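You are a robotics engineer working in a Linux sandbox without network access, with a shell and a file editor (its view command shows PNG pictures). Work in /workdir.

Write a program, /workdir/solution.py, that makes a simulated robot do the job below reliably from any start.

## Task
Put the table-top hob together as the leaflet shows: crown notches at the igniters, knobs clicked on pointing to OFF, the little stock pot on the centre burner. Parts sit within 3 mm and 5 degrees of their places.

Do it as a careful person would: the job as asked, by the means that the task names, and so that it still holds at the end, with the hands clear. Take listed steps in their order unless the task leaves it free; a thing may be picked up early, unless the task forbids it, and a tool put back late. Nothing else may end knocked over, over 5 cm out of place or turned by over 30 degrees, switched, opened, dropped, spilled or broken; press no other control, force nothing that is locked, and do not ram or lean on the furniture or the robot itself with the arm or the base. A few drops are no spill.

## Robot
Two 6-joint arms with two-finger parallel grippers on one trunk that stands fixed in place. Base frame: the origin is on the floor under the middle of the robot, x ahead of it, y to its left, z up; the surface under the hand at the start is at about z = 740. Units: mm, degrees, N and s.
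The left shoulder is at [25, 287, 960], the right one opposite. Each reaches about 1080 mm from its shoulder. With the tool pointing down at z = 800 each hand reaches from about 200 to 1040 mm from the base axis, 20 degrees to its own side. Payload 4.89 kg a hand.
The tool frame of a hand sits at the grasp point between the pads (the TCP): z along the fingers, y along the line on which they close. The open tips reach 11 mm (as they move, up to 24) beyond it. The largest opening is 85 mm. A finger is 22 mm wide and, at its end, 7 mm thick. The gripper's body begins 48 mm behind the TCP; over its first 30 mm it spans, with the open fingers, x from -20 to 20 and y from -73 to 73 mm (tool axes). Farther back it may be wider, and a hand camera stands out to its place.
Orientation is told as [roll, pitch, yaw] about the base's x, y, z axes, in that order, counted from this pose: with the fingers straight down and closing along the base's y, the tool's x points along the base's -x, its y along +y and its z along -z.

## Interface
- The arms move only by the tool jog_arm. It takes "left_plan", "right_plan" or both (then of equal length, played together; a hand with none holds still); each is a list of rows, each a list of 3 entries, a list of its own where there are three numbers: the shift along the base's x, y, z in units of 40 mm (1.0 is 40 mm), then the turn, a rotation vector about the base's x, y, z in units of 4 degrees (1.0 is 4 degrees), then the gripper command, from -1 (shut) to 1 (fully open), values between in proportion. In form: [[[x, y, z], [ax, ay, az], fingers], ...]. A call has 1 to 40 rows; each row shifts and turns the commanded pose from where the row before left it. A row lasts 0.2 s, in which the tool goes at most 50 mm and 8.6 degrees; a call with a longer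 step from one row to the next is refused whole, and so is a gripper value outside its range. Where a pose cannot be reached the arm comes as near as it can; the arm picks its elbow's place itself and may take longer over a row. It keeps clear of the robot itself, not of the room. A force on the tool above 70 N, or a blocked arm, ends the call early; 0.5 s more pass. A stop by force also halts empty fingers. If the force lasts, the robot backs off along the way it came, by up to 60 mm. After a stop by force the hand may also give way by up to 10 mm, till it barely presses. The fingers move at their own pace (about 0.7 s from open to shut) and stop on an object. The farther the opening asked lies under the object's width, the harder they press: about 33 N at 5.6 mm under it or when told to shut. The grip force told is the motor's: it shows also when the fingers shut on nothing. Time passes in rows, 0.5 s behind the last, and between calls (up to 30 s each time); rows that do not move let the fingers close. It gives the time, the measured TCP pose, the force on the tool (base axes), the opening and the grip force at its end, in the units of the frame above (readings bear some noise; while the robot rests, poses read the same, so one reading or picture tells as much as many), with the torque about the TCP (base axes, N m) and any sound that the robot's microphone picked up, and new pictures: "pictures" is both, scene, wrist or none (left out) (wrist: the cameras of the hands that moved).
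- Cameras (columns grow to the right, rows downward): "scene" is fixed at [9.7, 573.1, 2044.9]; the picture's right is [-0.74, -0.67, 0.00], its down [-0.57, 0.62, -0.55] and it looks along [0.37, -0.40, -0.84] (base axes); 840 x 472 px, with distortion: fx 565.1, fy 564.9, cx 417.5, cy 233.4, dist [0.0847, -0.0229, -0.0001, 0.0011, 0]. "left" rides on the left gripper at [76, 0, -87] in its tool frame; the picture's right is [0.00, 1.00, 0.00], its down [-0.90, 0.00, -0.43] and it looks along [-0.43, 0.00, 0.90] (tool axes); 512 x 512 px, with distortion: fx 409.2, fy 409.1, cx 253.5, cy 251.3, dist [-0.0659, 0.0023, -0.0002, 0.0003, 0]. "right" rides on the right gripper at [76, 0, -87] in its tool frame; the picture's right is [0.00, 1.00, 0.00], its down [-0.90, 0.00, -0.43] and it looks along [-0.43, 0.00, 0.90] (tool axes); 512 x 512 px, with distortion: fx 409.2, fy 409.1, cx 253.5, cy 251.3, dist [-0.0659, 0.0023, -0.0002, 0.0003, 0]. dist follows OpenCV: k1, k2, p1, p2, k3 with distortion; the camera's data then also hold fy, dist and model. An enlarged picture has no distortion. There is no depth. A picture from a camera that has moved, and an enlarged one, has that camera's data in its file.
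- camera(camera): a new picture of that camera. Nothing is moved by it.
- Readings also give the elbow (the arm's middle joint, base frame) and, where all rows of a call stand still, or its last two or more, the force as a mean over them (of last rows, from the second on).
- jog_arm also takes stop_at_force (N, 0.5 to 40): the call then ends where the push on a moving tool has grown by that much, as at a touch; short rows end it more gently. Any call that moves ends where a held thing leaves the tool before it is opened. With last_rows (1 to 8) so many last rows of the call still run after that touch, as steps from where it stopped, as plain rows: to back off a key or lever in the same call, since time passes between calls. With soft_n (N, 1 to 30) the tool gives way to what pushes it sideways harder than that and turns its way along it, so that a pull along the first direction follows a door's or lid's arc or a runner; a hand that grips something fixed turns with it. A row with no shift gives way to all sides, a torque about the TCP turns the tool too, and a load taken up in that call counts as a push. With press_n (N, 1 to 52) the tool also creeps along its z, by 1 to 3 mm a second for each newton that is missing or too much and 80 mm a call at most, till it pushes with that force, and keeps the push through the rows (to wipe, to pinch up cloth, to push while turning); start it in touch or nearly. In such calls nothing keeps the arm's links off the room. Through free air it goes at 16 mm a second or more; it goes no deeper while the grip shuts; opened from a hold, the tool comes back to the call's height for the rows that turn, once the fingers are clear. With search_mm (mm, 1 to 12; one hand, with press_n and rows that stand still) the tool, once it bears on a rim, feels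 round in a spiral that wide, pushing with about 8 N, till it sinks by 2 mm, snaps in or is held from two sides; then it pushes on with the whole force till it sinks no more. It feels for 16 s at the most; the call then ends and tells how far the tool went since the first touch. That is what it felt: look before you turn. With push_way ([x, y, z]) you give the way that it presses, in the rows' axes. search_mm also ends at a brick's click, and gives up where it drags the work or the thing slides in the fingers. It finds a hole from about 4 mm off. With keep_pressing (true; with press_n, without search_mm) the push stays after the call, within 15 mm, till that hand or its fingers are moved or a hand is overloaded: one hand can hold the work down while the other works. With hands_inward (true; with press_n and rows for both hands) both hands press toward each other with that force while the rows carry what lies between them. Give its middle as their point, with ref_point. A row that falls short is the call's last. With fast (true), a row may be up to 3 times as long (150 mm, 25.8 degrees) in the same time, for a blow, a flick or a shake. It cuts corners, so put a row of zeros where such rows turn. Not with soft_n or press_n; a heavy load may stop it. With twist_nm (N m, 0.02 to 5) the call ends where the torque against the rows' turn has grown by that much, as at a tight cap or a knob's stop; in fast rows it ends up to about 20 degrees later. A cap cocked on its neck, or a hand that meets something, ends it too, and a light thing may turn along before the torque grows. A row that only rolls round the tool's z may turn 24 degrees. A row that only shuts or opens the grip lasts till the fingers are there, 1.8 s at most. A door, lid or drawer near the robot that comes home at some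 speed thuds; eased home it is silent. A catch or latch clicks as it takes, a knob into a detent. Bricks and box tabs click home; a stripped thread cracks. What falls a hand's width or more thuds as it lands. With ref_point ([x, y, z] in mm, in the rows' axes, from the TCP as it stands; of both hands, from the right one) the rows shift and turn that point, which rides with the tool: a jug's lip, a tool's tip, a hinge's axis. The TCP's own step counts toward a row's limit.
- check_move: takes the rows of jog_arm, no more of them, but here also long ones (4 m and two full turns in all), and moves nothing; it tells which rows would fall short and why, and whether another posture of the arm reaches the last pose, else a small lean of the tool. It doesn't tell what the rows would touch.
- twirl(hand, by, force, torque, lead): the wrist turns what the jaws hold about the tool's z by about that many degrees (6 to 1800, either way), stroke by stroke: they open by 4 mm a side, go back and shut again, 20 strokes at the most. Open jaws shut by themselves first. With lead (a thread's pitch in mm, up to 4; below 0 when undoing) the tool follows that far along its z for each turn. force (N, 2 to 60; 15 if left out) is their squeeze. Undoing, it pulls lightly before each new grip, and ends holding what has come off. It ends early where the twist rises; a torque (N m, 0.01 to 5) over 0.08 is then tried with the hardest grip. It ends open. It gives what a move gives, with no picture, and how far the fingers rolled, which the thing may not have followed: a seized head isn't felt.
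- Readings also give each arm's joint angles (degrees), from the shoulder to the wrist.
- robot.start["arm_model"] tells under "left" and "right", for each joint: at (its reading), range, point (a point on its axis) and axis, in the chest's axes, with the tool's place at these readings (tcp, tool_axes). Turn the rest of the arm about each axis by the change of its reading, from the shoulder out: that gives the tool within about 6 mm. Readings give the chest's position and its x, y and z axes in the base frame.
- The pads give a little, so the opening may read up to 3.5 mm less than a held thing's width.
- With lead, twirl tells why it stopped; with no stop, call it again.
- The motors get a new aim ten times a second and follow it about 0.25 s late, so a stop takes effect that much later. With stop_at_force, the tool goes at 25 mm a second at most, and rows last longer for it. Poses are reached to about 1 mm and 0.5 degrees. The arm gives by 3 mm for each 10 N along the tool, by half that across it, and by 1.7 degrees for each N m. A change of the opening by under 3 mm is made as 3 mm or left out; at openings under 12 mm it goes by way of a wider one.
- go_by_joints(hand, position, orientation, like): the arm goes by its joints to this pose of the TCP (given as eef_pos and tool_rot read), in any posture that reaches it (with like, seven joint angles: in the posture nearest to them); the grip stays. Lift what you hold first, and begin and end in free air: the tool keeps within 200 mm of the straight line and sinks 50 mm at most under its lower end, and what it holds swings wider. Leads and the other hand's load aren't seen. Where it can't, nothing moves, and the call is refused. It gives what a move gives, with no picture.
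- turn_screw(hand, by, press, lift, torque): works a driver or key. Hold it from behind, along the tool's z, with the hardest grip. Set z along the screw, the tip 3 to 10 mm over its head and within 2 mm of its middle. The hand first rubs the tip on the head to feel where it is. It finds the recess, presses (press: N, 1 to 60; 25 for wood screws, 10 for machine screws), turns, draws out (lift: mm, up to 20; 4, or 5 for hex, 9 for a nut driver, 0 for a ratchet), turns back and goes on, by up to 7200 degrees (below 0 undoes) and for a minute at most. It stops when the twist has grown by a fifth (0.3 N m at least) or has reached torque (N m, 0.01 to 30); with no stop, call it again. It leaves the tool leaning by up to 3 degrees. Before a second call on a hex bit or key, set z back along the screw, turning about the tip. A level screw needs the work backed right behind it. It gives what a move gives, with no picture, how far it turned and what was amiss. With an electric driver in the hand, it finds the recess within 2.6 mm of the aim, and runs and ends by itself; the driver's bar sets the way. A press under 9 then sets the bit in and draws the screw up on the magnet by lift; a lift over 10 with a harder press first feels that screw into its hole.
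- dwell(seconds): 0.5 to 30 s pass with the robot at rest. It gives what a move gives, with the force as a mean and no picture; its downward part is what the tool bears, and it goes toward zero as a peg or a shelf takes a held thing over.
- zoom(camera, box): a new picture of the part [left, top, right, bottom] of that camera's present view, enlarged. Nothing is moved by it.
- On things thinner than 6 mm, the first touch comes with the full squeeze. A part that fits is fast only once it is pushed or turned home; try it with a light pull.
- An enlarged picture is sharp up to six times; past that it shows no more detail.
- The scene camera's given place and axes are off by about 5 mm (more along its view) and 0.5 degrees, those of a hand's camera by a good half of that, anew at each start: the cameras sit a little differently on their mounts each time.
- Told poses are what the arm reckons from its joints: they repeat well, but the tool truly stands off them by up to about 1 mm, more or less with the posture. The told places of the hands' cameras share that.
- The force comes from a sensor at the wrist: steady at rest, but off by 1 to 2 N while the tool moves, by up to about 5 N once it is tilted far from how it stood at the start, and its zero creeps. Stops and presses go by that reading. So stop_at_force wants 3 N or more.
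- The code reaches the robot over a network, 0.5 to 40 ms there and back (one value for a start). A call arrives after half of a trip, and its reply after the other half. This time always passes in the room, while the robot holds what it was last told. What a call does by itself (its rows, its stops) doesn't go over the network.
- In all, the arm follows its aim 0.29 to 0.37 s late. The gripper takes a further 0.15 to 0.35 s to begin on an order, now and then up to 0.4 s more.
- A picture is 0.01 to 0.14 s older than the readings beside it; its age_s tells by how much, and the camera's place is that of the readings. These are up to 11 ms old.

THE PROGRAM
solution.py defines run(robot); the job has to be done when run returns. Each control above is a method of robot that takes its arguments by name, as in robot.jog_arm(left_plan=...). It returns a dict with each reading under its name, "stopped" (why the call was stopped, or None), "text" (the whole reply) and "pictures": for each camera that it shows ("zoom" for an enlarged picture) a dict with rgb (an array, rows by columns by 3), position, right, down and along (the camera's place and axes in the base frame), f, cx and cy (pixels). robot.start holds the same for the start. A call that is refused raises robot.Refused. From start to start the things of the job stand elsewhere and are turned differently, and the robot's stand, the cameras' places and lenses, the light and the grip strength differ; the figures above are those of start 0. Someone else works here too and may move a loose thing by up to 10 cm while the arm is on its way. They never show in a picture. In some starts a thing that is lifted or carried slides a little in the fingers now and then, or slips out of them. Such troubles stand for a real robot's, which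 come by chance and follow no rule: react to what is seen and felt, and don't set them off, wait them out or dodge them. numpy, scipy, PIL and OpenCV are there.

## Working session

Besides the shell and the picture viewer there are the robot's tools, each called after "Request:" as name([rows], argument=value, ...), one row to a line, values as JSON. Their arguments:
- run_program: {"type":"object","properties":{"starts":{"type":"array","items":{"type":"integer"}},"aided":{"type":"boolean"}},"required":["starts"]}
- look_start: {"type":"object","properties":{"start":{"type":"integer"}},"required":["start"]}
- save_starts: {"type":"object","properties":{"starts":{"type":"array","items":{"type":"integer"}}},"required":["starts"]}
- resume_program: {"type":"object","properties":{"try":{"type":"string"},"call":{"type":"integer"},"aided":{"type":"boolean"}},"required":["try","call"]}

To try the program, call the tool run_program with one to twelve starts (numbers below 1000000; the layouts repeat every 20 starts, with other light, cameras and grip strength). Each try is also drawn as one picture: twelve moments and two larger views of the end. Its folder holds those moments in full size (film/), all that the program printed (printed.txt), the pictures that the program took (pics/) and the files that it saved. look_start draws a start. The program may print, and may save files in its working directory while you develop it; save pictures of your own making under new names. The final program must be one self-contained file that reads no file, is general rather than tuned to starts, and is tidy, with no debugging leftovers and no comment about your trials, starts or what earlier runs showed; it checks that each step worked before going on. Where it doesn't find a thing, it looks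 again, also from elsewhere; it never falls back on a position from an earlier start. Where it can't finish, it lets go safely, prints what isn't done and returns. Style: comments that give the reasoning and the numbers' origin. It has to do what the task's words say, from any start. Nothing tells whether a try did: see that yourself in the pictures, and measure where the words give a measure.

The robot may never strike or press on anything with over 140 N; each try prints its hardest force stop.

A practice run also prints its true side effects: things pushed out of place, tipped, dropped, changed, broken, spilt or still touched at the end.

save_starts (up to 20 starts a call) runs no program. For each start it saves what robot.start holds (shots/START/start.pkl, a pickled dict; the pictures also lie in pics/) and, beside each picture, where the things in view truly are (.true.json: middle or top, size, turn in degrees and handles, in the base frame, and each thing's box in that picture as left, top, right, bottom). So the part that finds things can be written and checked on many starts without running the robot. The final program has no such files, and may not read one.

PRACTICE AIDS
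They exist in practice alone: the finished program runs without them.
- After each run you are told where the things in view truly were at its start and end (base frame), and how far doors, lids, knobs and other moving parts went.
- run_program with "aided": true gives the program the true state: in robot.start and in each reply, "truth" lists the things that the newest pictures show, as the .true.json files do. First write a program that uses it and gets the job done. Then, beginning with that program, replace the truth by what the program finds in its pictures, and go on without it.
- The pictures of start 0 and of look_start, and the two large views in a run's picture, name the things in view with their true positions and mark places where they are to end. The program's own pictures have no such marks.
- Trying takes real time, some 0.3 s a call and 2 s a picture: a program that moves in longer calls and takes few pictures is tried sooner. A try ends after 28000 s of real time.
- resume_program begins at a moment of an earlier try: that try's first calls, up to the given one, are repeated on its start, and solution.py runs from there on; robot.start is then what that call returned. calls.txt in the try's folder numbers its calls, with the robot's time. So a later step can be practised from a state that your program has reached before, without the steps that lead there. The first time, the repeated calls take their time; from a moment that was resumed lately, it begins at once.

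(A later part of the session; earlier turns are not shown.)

```bash
cd /workdir && ls -la . src dev runs && cat src/a_geom.py src/b_parts.py
```

```text
.:
total 64
drwxr-xr-x  8 agent agent  4096 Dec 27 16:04 .
drwxr-xr-x 22 root  root   4096 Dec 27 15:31 ..
-rw-r--r--  1 agent agent 21808 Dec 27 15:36 all_truth.txt
drwxr-xr-x  2 agent agent  4096 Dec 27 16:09 dev
drwxr-xr-x  2 agent agent  4096 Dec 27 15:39 pics
drwxr-xr-x  7 agent agent  4096 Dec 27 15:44 runs
drwxr-xr-x 22 agent agent  4096 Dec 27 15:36 shots
-rw-r--r--  1 agent agent  4833 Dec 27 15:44 solution.py
drwxr-xr-x  2 agent agent  4096 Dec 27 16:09 src
drwxr-xr-x  3 agent agent  4096 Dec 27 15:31 start0

dev:
total 76
drwxr-xr-x 2 agent agent 4096 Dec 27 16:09 .
drwxr-xr-x 8 agent agent 4096 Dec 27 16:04 ..
-rw-r--r-- 1 agent agent 2412 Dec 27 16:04 dv.py
-rw-r--r-- 1 agent agent 1505 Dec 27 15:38 e1.py
-rw-r--r-- 1 agent agent 1288 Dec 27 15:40 e2.py
-rw-r--r-- 1 agent agent 1567 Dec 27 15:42 e3.py
-rw-r--r-- 1 agent agent 1899 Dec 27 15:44 e4.py
-rw-r--r-- 1 agent agent 2934 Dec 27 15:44 exlib.py
-rw-r--r-- 1 agent agent 1170 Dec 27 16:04 m1.py
-rw-r--r-- 1 agent agent 3260 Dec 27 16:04 m2.py
-rw-r--r-- 1 agent agent 2638 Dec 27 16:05 m3.py
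-rw-r--r-- 1 agent agent 2266 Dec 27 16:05 m4.py
-rw-r--r-- 1 agent agent 1292 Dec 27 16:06 m5.py
-rw-r--r-- 1 agent agent 4285 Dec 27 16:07 m6.py
-rw-r--r-- 1 agent agent  679 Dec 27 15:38 mont.py
-rw-r--r-- 1 agent agent  224 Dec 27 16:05 mount0_left.npy
-rw-r--r-- 1 agent agent  224 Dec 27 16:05 mount0_right.npy
-rw-r--r-- 1 agent agent  518 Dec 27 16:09 t1.py

runs:
total 28
drwxr-xr-x 7 agent agent 4096 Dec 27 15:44 .
drwxr-xr-x 8 agent agent 4096 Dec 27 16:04 ..
drwxr-xr-x 4 agent agent 4096 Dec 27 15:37 002_start0
drwxr-xr-x 4 agent agent 4096 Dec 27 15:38 003_start0
drwxr-xr-x 4 agent agent 4096 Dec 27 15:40 004_start0
drwxr-xr-x 4 agent agent 4096 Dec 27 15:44 005_start0
drwxr-xr-x 4 agent agent 4096 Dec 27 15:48 006_start0

src:
total 40
drwxr-xr-x 2 agent agent 4096 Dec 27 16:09 .
drwxr-xr-x 8 agent agent 4096 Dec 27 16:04 ..
-rw-r--r-- 1 agent agent 5198 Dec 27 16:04 a_geom.py
-rw-r--r-- 1 agent agent 6289 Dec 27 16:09 b_parts.py
-rw-r--r-- 1 agent agent 7808 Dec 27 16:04 c_vision.py
-rw-r--r-- 1 agent agent 6477 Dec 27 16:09 d_arm.py
import itertools

import cv2
import numpy as np
from scipy.spatial.transform import Rotation

# ---------------------------------------------------------------- poses (4 x 4 matrices)


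def pose(at=(0, 0, 0), yaw=0.0, pitch=0.0, roll=0.0):
    out = np.eye(4)
    out[:3, :3] = Rotation.from_euler("xyz", [roll, pitch, yaw], degrees=True).as_matrix()
    out[:3, 3] = at
    return out


def nudge(change):
    """The pose for a shift (mm) and a rotation vector (degrees), six numbers in all."""
    out = np.eye(4)
    out[:3, :3] = Rotation.from_rotvec(change[3:], degrees=True).as_matrix()
    out[:3, 3] = change[:3]
    return out


def shifted(where, by):
    """The pose moved along the base's axes."""
    return pose(by) @ where


def inverse(where):
    return np.linalg.inv(where)


def apply(where, points):
    return np.asarray(points, float) @ where[:3, :3].T + where[:3, 3]


def turn_between(start, end):
    return Rotation.from_matrix(end[:3, :3] @ start[:3, :3].T).as_rotvec(degrees=True)


def yaw_of(where):
    return np.degrees(np.arctan2(where[1, 0] - where[0, 1], where[0, 0] + where[1, 1]))


def tilt_of(where):
    return np.degrees(np.arccos(np.clip(where[2, 2], -1, 1)))


def wrap(angle, period=360.0):
    return (angle + period / 2) % period - period / 2


def apart(a, b):
    """Level distance between two poses."""
    return float(np.hypot(*(a[:2, 3] - b[:2, 3])))


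def grid(*axes):
    return np.stack(np.meshgrid(*axes, indexing="ij"), -1).reshape(-1, len(axes)).astype(float)


def span(reach, step):
    """Values from -reach to reach with zero among them."""
    count = int(round(reach / step))
    return np.arange(-count, count + 1) * step


# ---------------------------------------------------------------- shapes


class Shape:
    """A rigid thing as a camera sees it: points on its sharp edges, and solids that hide them."""

    def __init__(self):
        self.points = np.zeros((0, 3))
        self.tangents = np.zeros((0, 3))
        self.solids = []  # (function that tells which points lie inside, top height)

    def edge(self, points, tangents):
        self.points = np.vstack([self.points, points])
        self.tangents = np.vstack([self.tangents, np.broadcast_to(tangents, np.shape(points))])
        return self

    def line(self, start, end, step=3.0):
        start, way = np.array(start, float), np.subtract(end, start)
        length = np.linalg.norm(way)
        count = max(2, int(length / step))
        return self.edge(start + np.outer((np.arange(count) + 0.5) / count, way), way / length)

    def circle(self, radius, z, at=(0, 0), gap=0.0):
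        """A level circle, left open by gap mm to either side of the +x direction."""
        count = int(np.clip(4 * radius, 32, 140))
        angle = (np.arange(count) + 0.5) * 2 * np.pi / count
        angle = angle[(np.cos(angle) < 0) | (radius * np.abs(np.sin(angle)) >= gap)]
        cos, sin, zero = np.cos(angle), np.sin(angle), 0 * angle
        return self.edge(np.c_[at[0] + radius * cos, at[1] + radius * sin, z + zero],
                         np.c_[-sin, cos, zero])

    def lathe(self, outline, at=(0, 0), notch=0.0):
        """A turned solid with this (radius, height) outline; notch cuts a slot toward +x."""
        outline = np.array(outline, float)
        mask = np.zeros(np.ceil(outline.max(0)[::-1] * 5).astype(int) + 2, np.uint8)
        cv2.fillPoly(mask, [np.round(outline * 5).astype(np.int32)], 1)
        mask = cv2.erode(mask, np.ones((3, 3), np.uint8))

        def inside(points):
            x, y = points[..., 0] - at[0], points[..., 1] - at[1]
            row = np.clip(np.round(points[..., 2] * 5), -1, mask.shape[0] - 1).astype(int)
            col = np.minimum(np.round(np.hypot(x, y) * 5), mask.shape[1] - 1).astype(int)
            return (mask[row, col] > 0) & ~((x > 0) & (np.abs(y) < notch))

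        self.solids.append((inside, outline[:, 1].max()))
        return self

    def block(self, corner, other):
        low, high = np.minimum(corner, other) + 0.2, np.maximum(corner, other) - 0.2
        self.solids.append((lambda p: ((p > low) & (p < high)).all(-1), high[2]))
        return self

    def add(self, other, where=np.eye(4), edges=True):
        """Takes in another shape that stands upright at the given pose."""
        if edges:
            self.edge(apply(where, other.points), other.tangents @ where[:3, :3].T)
        back = inverse(where)
        for inside, top in other.solids:
            self.solids.append((lambda p, test=inside: test(apply(back, p)), top + where[2, 3]))
        return self

    def seen_from(self, eye):
        """Which edge points have a free line of sight to the eye (given in the shape's frame)."""
        ways = eye - self.points
        ways /= np.linalg.norm(ways, axis=1, keepdims=True)
        rise = max((top for _, top in self.solids), default=0.0) - self.points[:, 2].min()
        steps = np.arange(0.6, 1.0 + rise / max(np.median(ways[:, 2]), 0.4), 0.8)
        rays = self.points[:, None] + ways[:, None] * steps[:, None]
        free = np.ones(len(ways), bool)
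        for inside, _ in self.solids:
            free[free] = ~inside(rays[free]).any(1)
        return free


# ---------------------------------------------------------------- the kit
# All sizes are mm, measured in enlarged hand-camera pictures. A part's frame lies in the middle of
# its foot, with z up and x toward its notch or pointer. The hob's frame lies on its plate at the
# centre burner, with x toward the igniters and y toward the small burner.

TABLE = 740.0
TRAY = 9.0  # the felt lies this far over the table
PLATE = 63.0  # and the hob's plate this far
PITCH = 167.0  # from burner to burner, and from spindle to spindle
PANEL = -145.0  # x of the spindles
NOTCH = 5.3  # half the width of a crown's notch


def cup(radius, bore, height, at=(0, 0)):
    """A burner's cup: a tube with a 4 x 3 mm cone at its foot and a 1 mm lead-in."""
    rims = [(radius + 4, 0), (radius, 3.1), (radius, height), (bore + 1, height), (bore, height - 1)]
    shape = Shape().lathe(rims + [(bore, 0)], at)
    for r, z in rims:
        shape.circle(r, z, at)
    return shape


def collar():
    """The black collar with the spindle on it."""
    rims = [(11.95, 0), (11.95, 7.8), (11, 8.8), (2, 19)]
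    shape = Shape().lathe([(0, 0)] + rims[:3] + [(3, 8.8), (3, 17.5), (2, 19), (0, 19)])
    for r, z in rims:
        shape.circle(r, z)
    return shape


def bar(shape, corner, other, lower_edges=True, step=4.0):
    """Adds a level bar and its long edges."""
    (x0, y0, z0), (x1, y1, z1) = corner, other
    for z in (z0, z1) if lower_edges else (z1,):
        if abs(x1 - x0) > abs(y1 - y0):
            shape.line((x0, y0, z), (x1, y0, z), step).line((x0, y1, z), (x1, y1, z), step)
        else:
            shape.line((x0, y0, z), (x0, y1, z), step).line((x1, y0, z), (x1, y1, z), step)
    return shape.block(corner, other)


CUPS = {"small": (19, 14, 10, (0, PITCH)), "medium": (24, 19, 10, (0, -PITCH)),
        "big": (45, 40, 10, (0, 0)), "inner": (14, 9, 15, (0, 0))}
RAILS = [((-105, -250, 0), (-101.3, 250, 6)), ((101, -250, 0), (112, 250, 6))] + [
    ((-101, side * inner, 0), (101, side * outer, 6))
    for side in (-1, 1) for inner, outer in ((91, 94.8), (238.6, 250))]
SPINDLES = [pose((PANEL, side * PITCH, 0)) for side in (1, 0, -1)]


def hob_shape(with_cups=True):
    shape = Shape()
    for sizes in CUPS.values() if with_cups else ():
        shape.add(cup(*sizes))
    for where in SPINDLES:
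        shape.add(collar(), where)
    for rail in RAILS:
        bar(shape, *rail, step=10.0)
    return shape.line((-177.5, -245, 0), (-177.5, 245, 0), 8.0)


def crown_shape(spigot, bore, head, skirt=None, recess=None):
    """A 19 mm high crown: 6 mm of spigot, then the skirt with its notch, then the head."""
    mouth = recess or bore
    outer = [(skirt, 5.8), (skirt, 8), (head, 9.2)] if skirt else [(head, 6)]
    top = [(head - 0.15, 18.8), (mouth + 1, 19), (mouth, 18)]
    floor = [(recess, 10), (bore, 10)] if recess else []
    shape = Shape().lathe([(bore, 0), (spigot, 0), (spigot, 6)] + outer + top + floor)
    for r, z in outer:
        shape.circle(r, z, gap=NOTCH + 0.5 if skirt else 0)
    for r, z in top + floor[1:] + [(bore, 0)]:
        shape.circle(r, z)
    for y in (-NOTCH, NOTCH) if skirt else ():
        shape.line((np.sqrt(head**2 - y**2) + 0.7, y, 9), (np.sqrt(skirt**2 - y**2) - 0.3, y, 8), 0.5)
    return shape


def cover_shape(radius, spigot, hole=0.0):
    """A cover: 6 mm of spigot under a slightly domed disc."""
    rims = [(radius - 0.15, 5.9), (radius, 10.7)] + ([(hole, 10.9), (hole, 0.4)] if hole else [])
    shape = Shape().lathe([(hole, 0), (spigot, 0), (spigot, 6)] + rims[:2] + [(hole, 11.2)])
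    for r, z in rims:
        shape.circle(r, z)
    return shape


def bezel_shape():
    rims = [(22.5, 0), (22.45, 6.4), (21, 8), (12.45, 8), (12.45, 0.9)]
    shape = Shape().lathe(rims)
    for r, z in rims:
        shape.circle(r, z)
    return shape


def knob_shape():
    """A ribbed drum under a blade, whose +x half bears the dark pointer."""
    shape = Shape().lathe([(0, 0), (17, 0), (17, 13.5), (14.5, 18), (0, 18)])
    shape.block((-16.8, -5, 17), (16.8, 5, 30)).circle(16.9, 0.7).circle(14.5, 18)
    for angle in np.arange(16) * 22.5:
        rib = pose(yaw=angle)
        shape.edge(apply(rib, [(18.1, -0.3, 13), (18.1, 0.3, 13)]), rib[:3, 1])
    for side in (-1, 1):
        shape.line((-15, side * 4.95, 29.4), (15, side * 4.95, 29.4), 1.5)
        shape.line((side * 16.6, -4, 29.4), (side * 16.6, 4, 29.4), 1.0)
        shape.line((-13, side * 5, 18), (13, side * 5, 18), 2.0)
    mark = [(1, -1.8, 30.4), (15, -1.8, 30.4), (15, 1.8, 30.4), (1, 1.8, 30.4)]
    for start, end in zip(mark, mark[1:] + mark[:1]):
        shape.line(start, end, 0.8)
    return shape


def grate_bars(half, tip):
    """The frame's four bars and the four raised fingers, as pairs of corners."""
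    frame, fingers = [], []
    for s in (-1, 1):
        frame += [((-98.7, s * (half - 7.3), 13.5), (98.7, s * (half - 0.2), 22.4)),
                  ((s * 91.5, 7.3 - half, 13.5), (s * 98.7, half - 7.3, 22.4))]
        fingers += [((s * tip, -3.1, 38), (s * 93.7, 3.1, 44.5)),
                    ((-3.1, s * tip, 38), (3.1, s * (half - 4.8), 44.5))]
    return frame, fingers


def grate_shape(half, tip, ringed):
    shape = Shape()
    frame, fingers = grate_bars(half, tip)
    for corners in frame:
        bar(shape, *corners)
    for corners in fingers:
        bar(shape, *corners, lower_edges=False, step=2.5)
    for s in (-tip, tip):
        shape.line((s, -2, 44.5), (s, 2, 44.5), 1.0).line((-2, s, 44.5), (2, s, 44.5), 1.0)
    if ringed:
        rims = [(66.2, 32.8), (72.3, 32.8), (72.3, 41.1), (66.2, 41.1)]
        shape.lathe(rims)
        for r, z in rims:
            shape.circle(r, z)
    return shape


def pot_shape():
    """Only the rim, the floor's edge and the handles: the wall mirrors the room."""
    shape = Shape().lathe([(0, 0), (74.5, 0), (74.5, 121), (78.7, 125), (77, 126.5), (72, 121),
                           (72, 4), (0, 4)])
    shape.circle(78.7, 125).circle(72.1, 121.3).circle(72, 4)
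    for side, edge in itertools.product((-1, 1), (-3.6, 3.6)):
        shape.line((-14, side * (107.3 + edge), 111), (14, side * (107.3 + edge), 111), 1.5)
        for x in (-27.5 - edge, 27.5 + edge):
            shape.line((x, side * 79, 111), (x, side * 93, 111), 1.5)
    return shape
```

```bash
cd /workdir && cat src/c_vision.py src/d_arm.py && cat dev/dv.py dev/exlib.py
```

```text
# ---------------------------------------------------------------- seeing


class View:
    """An enlarged (so undistorted) picture, with the camera's corrected pose."""

    def __init__(self, picture, mount, blocked=None):
        self.rgb = picture["rgb"].astype(np.float32)
        self.size = np.array(self.rgb.shape[1::-1])
        self.f, self.centre = picture["f"], np.array([picture["cx"], picture["cy"]])
        self.told = np.eye(4)
        axes = np.column_stack([picture[key] for key in ("right", "down", "along")])
        self.told[:3, :3] = Rotation.from_matrix(axes).as_matrix()
        self.told[:3, 3] = picture["position"]
        self.pose = self.told @ mount
        self.smooth = cv2.GaussianBlur(self.rgb, (0, 0), 0.9)
        self.blocked = np.zeros(self.rgb.shape[:2], np.uint8) if blocked is None else blocked

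    def project(self, points, camera=None):
        local = apply(inverse(self.pose if camera is None else camera), points)
        return self.f * local[..., :2] / np.maximum(local[..., 2:], 1.0) + self.centre

    def scale(self, point):
        """Pixels per mm at that point."""
        return self.f / max(apply(inverse(self.pose), point)[2], 1.0)

    def cover(self, points):
        """Marks the outline of these points as hidden, with 3 pixels to spare."""
        hull = cv2.convexHull(np.clip(self.project(points), -9999, 9999).astype(np.int32))
        cv2.fillConvexPoly(self.blocked, hull, 1)
        cv2.polylines(self.blocked, [hull], True, 1, 7)

    def shows(self, pixels):
        inside = ((pixels > 3) & (pixels < self.size - 4)).all(-1)
        col, row = np.moveaxis(np.where(inside[..., None], pixels, 0).astype(int), -1, 0)
        return inside & (self.blocked[row, col] == 0)

    def sample(self, pixels):
        return cv2.remap(self.smooth, pixels.astype(np.float32), None, cv2.INTER_LINEAR,
                         borderMode=cv2.BORDER_REPLICATE)

    def edges_of(self, shape, where):
        """The shape's edge points that this picture shows: their indices, pixels and normals."""
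        pixels = self.project(apply(where, shape.points))
        keep = self.shows(pixels) & shape.seen_from(apply(inverse(where), self.pose[:3, 3]))
        way = self.project(apply(where, shape.points + 0.1 * shape.tangents)) - pixels
        normals = way[:, ::-1] * [1, -1] / (np.linalg.norm(way, axis=1, keepdims=True) + 1e-9)
        return np.flatnonzero(keep), pixels[keep], normals[keep]

    def crossings(self, pixels, normals, reach):
        """Edges met along each normal within reach pixels: offsets and strengths (0 to 1)."""
        offsets = span(reach + 2, 1.0)
        strip = self.sample(pixels[:, None] + normals[:, None] * offsets[:, None])
        slope = np.linalg.norm(strip[:, 2:] - strip[:, :-2], axis=2) / 2
        before, at, after = slope[:, :-2], slope[:, 1:-1], slope[:, 2:]
        peak = (at > before) & (at >= after)
        fine = 0.5 * (before - after) / np.minimum(before - 2 * at + after, -1e-6)
        # Contrast counts against the brightness there, so that black on dark felt is an edge too.
        contrast = at / (strip[:, 2:-2].mean(2) + 40)
        return offsets[2:-2] + np.clip(fine, -0.5, 0.5), peak * contrast**2 / (contrast**2 + 0.05**2)

    def edge_maps(self, blur, spread):
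        """For each of 8 directions, how strong an edge of that direction lies within spread pixels."""
        image = np.log(cv2.GaussianBlur(self.rgb, (0, 0), blur) + 25)
        dx = cv2.Sobel(image, cv2.CV_32F, 1, 0) * (blur / 8)
        dy = cv2.Sobel(image, cv2.CV_32F, 0, 1) * (blur / 8)
        cos2, sin2 = (dx * dx - dy * dy).sum(2), (2 * dx * dy).sum(2)
        power = np.hypot(cos2, sin2) + 1e-9
        strength = (self.blocked == 0) / (power + 0.035**2)
        disc = cv2.getStructuringElement(cv2.MORPH_ELLIPSE, (2 * int(spread) + 1,) * 2)
        maps = []
        for angle in np.arange(8) * np.pi / 4:
            match = np.maximum(cos2 * np.cos(angle) + sin2 * np.sin(angle), 0) / power
            maps.append(cv2.dilate((match**3 * power * strength).astype(np.float32), disc))
        return np.array(maps)


def scan(shape, view, poses, shifts, step, most=120):
    """Edge match (0 to 1) of the shape for each of the poses with each of the shifts."""
    scale = view.scale(poses[0][:3, 3])
    maps = view.edge_maps(max(0.9, 0.25 * step * scale), 0.55 * step * scale)
    to_camera = inverse(view.pose)
    moves = (shifts @ to_camera[:3, :3].T).astype(np.float32)
    scores = np.zeros((len(poses), len(shifts)), np.float32)
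    for score, where in zip(scores, poses):
        seen = np.flatnonzero(shape.seen_from(apply(inverse(where), view.pose[:3, 3])))
        seen = seen[np.linspace(0, len(seen) - 1, min(most, len(seen))).astype(int)]
        points = apply(where, shape.points[seen])
        way = view.project(points + shape.tangents[seen] @ where[:3, :3].T) - view.project(points)
        bins = np.round(np.arctan2(-way[:, 0], way[:, 1]) * 8 / np.pi).astype(int) % 8
        shown = np.zeros(len(shifts), np.float32)
        for point, direction in zip(apply(to_camera, points).astype(np.float32), bins):
            local = moves + point
            pixels = local[:, :2] * (view.f / local[:, 2:]) + (view.centre + 0.5).astype(np.float32)
            col, row = np.clip(pixels, 0, view.size - 1).astype(np.int32).T
            free = (col > 0) & (row > 0) & (col < view.size[0] - 1) & (row < view.size[1] - 1)
            free &= view.blocked[row, col] == 0
            score += maps[direction, row, col] * free
            shown += free
        # What is out of sight doesn't count against a place, as long as half of the shape shows.
        score /= np.maximum(shown, 0.5 * len(seen))
    return scores


def fit(shape, where, views, loose, reach=1.5):
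    """Pulls the shape's edges onto those in the pictures.

    loose tells how far the pose may give along and about the shape's own axes (mm, degrees), and
    reach how far off its edges may be at first. Returns the pose and the share of edges found.
    """
    start, change, support = where, np.zeros(6), 0.0
    hold = np.diag(1 / np.square(np.maximum(loose, 1e-4)))
    for widths in ((1.0, 0.7, 0.5, 0.35), (0.35, 0.25, 0.15, 0.1, 0.0, 0.0, 0.0)):
        base, sights = change.copy(), []
        for view in views:
            index, pixels, normals = view.edges_of(shape, where)
            if len(index) < 12:
                continue
            pixel_reach = reach * view.scale(where[:3, 3])
            moved = [view.project(apply(start @ nudge(base + 0.01 * axis), shape.points[index]))
                     for axis in np.eye(6)]
            slopes = ((np.array(moved) - pixels) * normals).sum(2).T / 0.01
            found = view.crossings(pixels, normals, 2 * widths[0] * pixel_reach + 3)
            sights.append((slopes, pixel_reach, *found))
        if not sights:
            return start, 0.0
        for width in widths:
            matrix, pull, hits = hold.copy(), -hold @ change, []
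            for slopes, pixel_reach, offsets, strengths in sights:
                sigma = max(width * pixel_reach, 0.8)
                misses = offsets - (slopes @ (change - base))[:, None]
                weights = strengths * np.exp(-0.5 * (misses / sigma) ** 2)
                hits.append((strengths * (np.abs(misses) < 1.3)).max(1))
                # The 0.15 lets an edge that isn't there count as missing.
                weights /= (weights.sum(1, keepdims=True) + 0.15) * sigma**2
                matrix += slopes.T @ (weights.sum(1)[:, None] * slopes)
                pull += slopes.T @ (weights * misses).sum(1)
            change = change + np.linalg.solve(matrix, pull)
            support = float(np.concatenate(hits).mean())
        where = start @ nudge(change)
    return where, support


# ---------------------------------------------------------------- the arms
# A hand's frame lies at the TCP and is the one its tool_rot tells: z runs up the gripper, y along
# the closing line, and the camera stands out toward -x.

LENS = pose((-76, 0, 87), pitch=-25.5) @ pose(yaw=90, roll=180)  # the camera in the hand's frame
FULL = 85.0  # widest opening


def tip_depth(opening):
    """How far the tips reach past the TCP: 11 mm when open, and they swing on 57.5 mm links."""
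    return np.sqrt(57.5**2 - (opening / 2 - 5.6) ** 2) - 33.2


def hand_boxes(opening):
    """The gripper as boxes (x, y and z ranges), measured with the other hand's camera."""
    half, tip = opening / 2, -tip_depth(opening)
    finger = [((-11, 11), (half, half + 7), (tip, tip + 38)),  # pad
              ((-7.5, 7.5), (half + 7, half + 14), (tip + 6, tip + 40)),  # its back
              ((-15, 15), (half - 1, half + 33), (tip + 38, tip + 62)),  # knuckle
              ((-20, 20), (min(half, 12), max(half + 33, 62)), (tip + 46, 95))]  # links
    other = [(x, (-y[1], -y[0]), z) for x, y, z in finger]
    body = [((-20, 20), (-45, 45), (48, 150)), ((-38, 54), (-38, 38), (70, 150))]
    return finger + other, body + [((-96, -38), (-15, 15), (68, 110))]  # and the camera


class Arm:
    """One arm with its camera. Every move is reckoned from the measured pose."""

    def __init__(self, robot, side):
        self.robot, self.side = robot, side
        self.sign = 1 if side == "left" else -1
        self.mount = np.eye(4)  # how the camera sits off its told place
        self.order = FULL  # the opening asked for
        self.take_in(robot.start)
        model = robot.start["arm_model"][side]
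        point, axis = np.array(model["point"]), np.array(model["axis"])
        flat = point - np.outer(point @ axis[1], axis[1])  # the joints in the arm's own plane
        self.base = np.array(robot.start["chest position"]) + point[0]
        self.offset = (point[6] - point[0]) @ axis[1]
        self.links = np.linalg.norm(flat[[3, 4, 6]] - flat[[1, 3, 4]], axis=1)
        self.hand = np.linalg.norm(model["tcp"] - point[6]) + 100  # 100 mm to the wrist's centre
        self.links[2] = np.linalg.norm(np.cross(point[6] - point[5], axis[6]))

    def take_in(self, reply):
        roll, pitch, yaw = reply[self.side + "_tool_rot"]
        self.at = pose(reply[self.side + "_eef_pos"], yaw, pitch, roll)
        self.opening = reply[self.side + "_grip_width"]
        self.force = np.array(reply[self.side + "_contact_force"])
        self.reply = reply
        return reply

    def posture(self, where):
        """For the elbow-up posture: heading of the arm's plane, wrist roll, and spare reach."""
        wrist = where[:3, 3] + self.hand * where[:3, 2] - self.base
        radius = max(np.hypot(*wrist[:2]), abs(self.offset) + 1)
        heading = np.arctan2(wrist[1], wrist[0]) - np.arcsin(self.offset / radius)
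        across = np.array([-np.sin(heading), np.cos(heading), 0])
        outward = np.cross(across, where[:3, 2])
        outward /= np.linalg.norm(outward)
        stretch = np.linalg.norm(wrist - self.links[2] * outward - self.offset * across)
        roll = np.arctan2(-outward @ where[:3, 1], outward @ where[:3, 0])
        # Under 170 mm the elbow is folded to its stop.
        return np.degrees(heading), np.degrees(roll), min(self.links[:2].sum() - stretch, stretch - 170)

    def reaches(self, where, spare=8.0):
        """The last joint ends at 175 degrees, and a nearly straight elbow moves badly."""
        _, roll, left_over = self.posture(where)
        return abs(roll) < 166 and left_over > spare

    def steps(self, start, end, stride):
        """Poses along a straight line, eased in and out, the wrist rolling the way it can."""
        (heading, roll, _), (end_heading, end_roll, _) = self.posture(start), self.posture(end)
        spin = end_heading + end_roll - heading - roll
        rest = turn_between(start, pose(yaw=-spin) @ end)
        way = end[:3, 3] - start[:3, 3]
        rows = max(np.linalg.norm(way) / stride, (abs(spin) + np.linalg.norm(rest)) / 8.0)
        count = int(np.ceil(rows)) + (2 if rows > 1 else 0) or 1
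        pace = np.minimum(np.minimum(np.arange(count), np.arange(count)[::-1]) + 1, 3)
        poses = []
        for share in np.cumsum(pace) / pace.sum():
            where = pose(yaw=share * spin) @ nudge(np.r_[0, 0, 0, share * rest]) @ start
            where[:3, 3] = start[:3, 3] + share * way
            poses.append(where)
        return poses

    def jog(self, rows, **options):
        plan = [[[float(v) / 40 for v in shift], [float(v) / 4 for v in turn],
                 float(np.clip(2 * self.order / FULL - 1, -1, 1))] for shift, turn in rows]
        return self.take_in(self.robot.jog_arm(**{self.side + "_plan": plan}, pictures="none", **options))

    def move(self, *targets, stride=45.0, rest=0, **options):
        """Through these poses in turn. Returns why it was stopped, or None."""
        poses = [self.at]
        for target in targets:
            poses += self.steps(poses[-1], target, stride)
        rows = [(b[:3, 3] - a[:3, 3], turn_between(a, b)) for a, b in zip(poses, poses[1:])]
        rows += [STILL] * rest
        for first in range(0, len(rows), 40):
            stopped = self.jog(rows[first:first + 40], **options)["stopped"]
            if stopped:
                return stopped
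        return None

    def grip(self, opening):
        self.order = opening
        self.jog([STILL] * 2)

    def picture(self, point, radius):
        """An enlarged picture that shows radius mm around the point, with the fingers masked."""
        lens = self.robot.start["pictures"][self.side]
        x, y, depth = apply(inverse(self.at @ LENS @ self.mount), point)
        side = lens["rgb"].shape[0]
        half = np.clip(lens["f"] * radius / max(depth, 1.0), side / 12, side / 2)  # sharp to 6 times
        middle = np.array([lens["cx"], lens["cy"]]) + lens["f"] * np.array([x, y]) / max(depth, 1.0)
        corner = np.round(np.clip(middle - half, 0, side - int(2 * half))).astype(int)
        box = [int(v) for v in (*corner, *(corner + int(2 * half)))]
        reply = self.take_in(self.robot.zoom(camera=self.side, box=box))
        view = View(reply["pictures"]["zoom"], self.mount)
        for ranges in hand_boxes(self.opening)[0]:
            view.cover(apply(self.at, grid(*ranges)))
        return view


STILL = (np.zeros(3), np.zeros(3))
import sys,glob,pickle,os,json
exec(''.join(open(f).read() for f in sorted(glob.glob('/workdir/src/*.py'))))
from scipy.optimize import least_squares
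np.set_printoptions(precision=2,suppress=True,linewidth=160)
def shots(run): return pickle.load(open(glob.glob(f'/workdir/runs/{run:03d}_*/shots.pkl')[0],'rb'))
def draw(view, items, k=1, gamma=0.7):
    im=(255*(view.rgb/255)**gamma).astype(np.uint8)[...,::-1].copy()
    im=cv2.resize(im,None,fx=k,fy=k,interpolation=cv2.INTER_CUBIC)
    im[cv2.resize(view.blocked,None,fx=k,fy=k,interpolation=cv2.INTER_NEAREST)>0]//=2
    for shape,where in items:
        i,p,n=view.edges_of(shape,where)
        if not len(i): continue
        o,s=view.crossings(p,n,3); hit=(s*(np.abs(o)<1.3)).max(1)
        for q,h in zip(p,hit):
            cv2.circle(im,tuple(np.round(((q+.5)*k-.5)*8).astype(int)),8,(0,255,0) if h>.4 else (255,0,255),-1,cv2.LINE_AA,3)
    return im
def tile(ims,cols,name,size=None):
    if size: ims=[cv2.resize(i,None,fx=size/max(i.shape[:2]),fy=size/max(i.shape[:2]),interpolation=cv2.INTER_AREA) for i in ims]
    H=max(i.shape[0] for i in ims);W=max(i.shape[1] for i in ims)
    ims=[cv2.copyMakeBorder(i,0,H-i.shape[0],0,W-i.shape[1],0) for i in ims]
    while len(ims)%cols: ims.append(ims[0]*0)
    cv2.imwrite(name,np.vstack([np.hstack(ims[i:i+cols]) for i in range(0,len(ims),cols)]))
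def locate(shape,where,view,r=6,zs=(0,),step=0.7):
    sh=grid(span(r,step),span(r,step),zs); sc=scan(shape,view,[where],sh,step)[0]
    return shifted(where,sh[sc.argmax()])
def bundle(build, x0, prior, groups, sig=(3,2,1.5,1,1,0.8)):
    """build(x)-> list per view of (view, shape, where, camera pose)"""
    x=np.array(x0,float)
    for s in sig:
        obs=[]
        for v,sh,w,cam in build(x):
            v.pose=cam
            i,p,n=v.edges_of(sh,w); o,st=v.crossings(p,n,3*s+1)
            wt=st*np.exp(-.5*(o/s)**2); wt/=wt.sum(1,keepdims=True)+.15
            obs.append((i,p,n,(wt*o).sum(1)/(wt.sum(1)+1e-9),np.sqrt(wt.sum(1))))
        def res(x):
            r=[(((v.project(apply(w,sh.points[i]),cam)-p)*n).sum(1)-o)*wt for (v,sh,w,cam),(i,p,n,o,wt) in zip(build(x),obs)]
            return np.concatenate(r+[(x-x0)/prior])
        r0=res(x); J=np.array([(res(x+1e-3*e)-r0)/1e-3 for e in np.eye(len(x))]).T
        x=x-np.linalg.lstsq(J,r0,rcond=None)[0]
    return x, np.sqrt(np.mean(res(x)**2)), np.sqrt(np.diag(np.linalg.inv(J.T@J)))
import numpy as np, cv2, pickle
from scipy.spatial.transform import Rotation as Rot
R0 = np.diag([-1.,1,-1])
def rpy(r,p,y): return Rot.from_euler('xyz',[r,p,y],degrees=True).as_matrix()
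class Ex:
    def __init__(s, robot):
        s.r = robot; st = robot.start
        s.p = {h: np.array(st[h+'_eef_pos'], float) for h in ('left','right')}
        s.R = {h: rpy(*st[h+'_tool_rot']) for h in ('left','right')}
        s.g = {h: st[h+'_grip_width']/42.5-1 if st[h+'_grip_width']<84 else 1 for h in ('left','right')}
        s.last = st; s.shots = {}
    def mv(s, h, p=None, e=None, g=None, pics='none', step=40, hold=0, meas=False, **kw):
        p = s.p[h] if p is None else np.array(p, float)
        R = s.R[h] if e is None else rpy(*e)
        if g is not None: s.g[h] = g/42.5-1
        d = p - s.p[h]; rv = Rot.from_matrix(R @ s.R[h].T).as_rotvec(degrees=True)
        if meas:
            d = p - s.last[h+'_eef_pos']; rv = Rot.from_matrix(R @ rpy(*s.last[h+'_tool_rot']).T).as_rotvec(degrees=True)
        n = int(max(np.ceil(np.linalg.norm(d)/step), np.ceil(np.linalg.norm(rv)/8), 1))
        rows = [[list(d/n/40), list(rv/n/4), s.g[h]]]*n + [[[0,0,0],[0,0,0],s.g[h]]]*hold
        r = s.r.jog_arm(**{h+'_plan': rows}, pictures=pics, **kw)
        s.p[h] = p; s.R[h] = R; s.last = r
        if r['stopped']:
            s.p[h] = np.array(r[h+'_eef_pos'], float)
        print(h, 't',r['t'],'cmd', np.round(p,1), e, '->', r[h+'_eef_pos'], r[h+'_tool_rot'], 'F', r[h+'_contact_force'], "M", r[h+"_moment"], 'w', r[h+'_grip_width'], r[h+'_grip_force'], (r["stopped"] or "")[:30], [l[:60] for l in r['text'].split('\n') if not l.startswith(('left','right','chest','t:'))])
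        return r
    def zoom(s, h, P, rad, name):
        "zoom at world point P with radius rad (mm)"
        Rt = rpy(*s.last[h+'_tool_rot']) @ R0
        c = np.array(s.last[h+'_eef_pos']) + Rt @ np.array([76,0,-87.])
        A = np.array([[0,1,0],[-.9026,0,-.4306],[-.4306,0,.9026]]) @ Rt.T
        q = A @ (np.array(P,float)-c)
        u, v = 253.5+409*q[0]/q[2], 251.3+409*q[1]/q[2]; w = max(409*rad/q[2], 42)
        box = [int(max(u-w,0)), int(max(v-w,0)), int(min(u+w,512)), int(min(v+w,512))]
        z = s.r.zoom(camera=h, box=box)
        pic = z['pictures']['zoom']; s.shots[name] = dict(pic, tcp=s.last[h+'_eef_pos'], rot=s.last[h+'_tool_rot'], hand=h)
        cv2.imwrite(name+'.png', pic['rgb'][...,::-1])
        return pic
    def look(s, h, P, dist, rad, name, yaw=0, tilt=0, pre=False):
        "camera axis through P; tilt = angle of view from vertical"
        e = (0, 25.5-tilt, yaw)
        Rt = rpy(*e) @ R0
        ax = Rt @ np.array([-.4306,0,.9026])
        tcp = np.array(P,float) - ax*dist - Rt @ np.array([76,0,-87.])
        s.mv(h, tcp, e, hold=2)
        return s.zoom(h, P, rad, name)
    def grip(s, h, w): return s.mv(h, g=w, meas=False, hold=2)
    def save(s):
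        pickle.dump(s.shots, open('shots.pkl','wb'))
```

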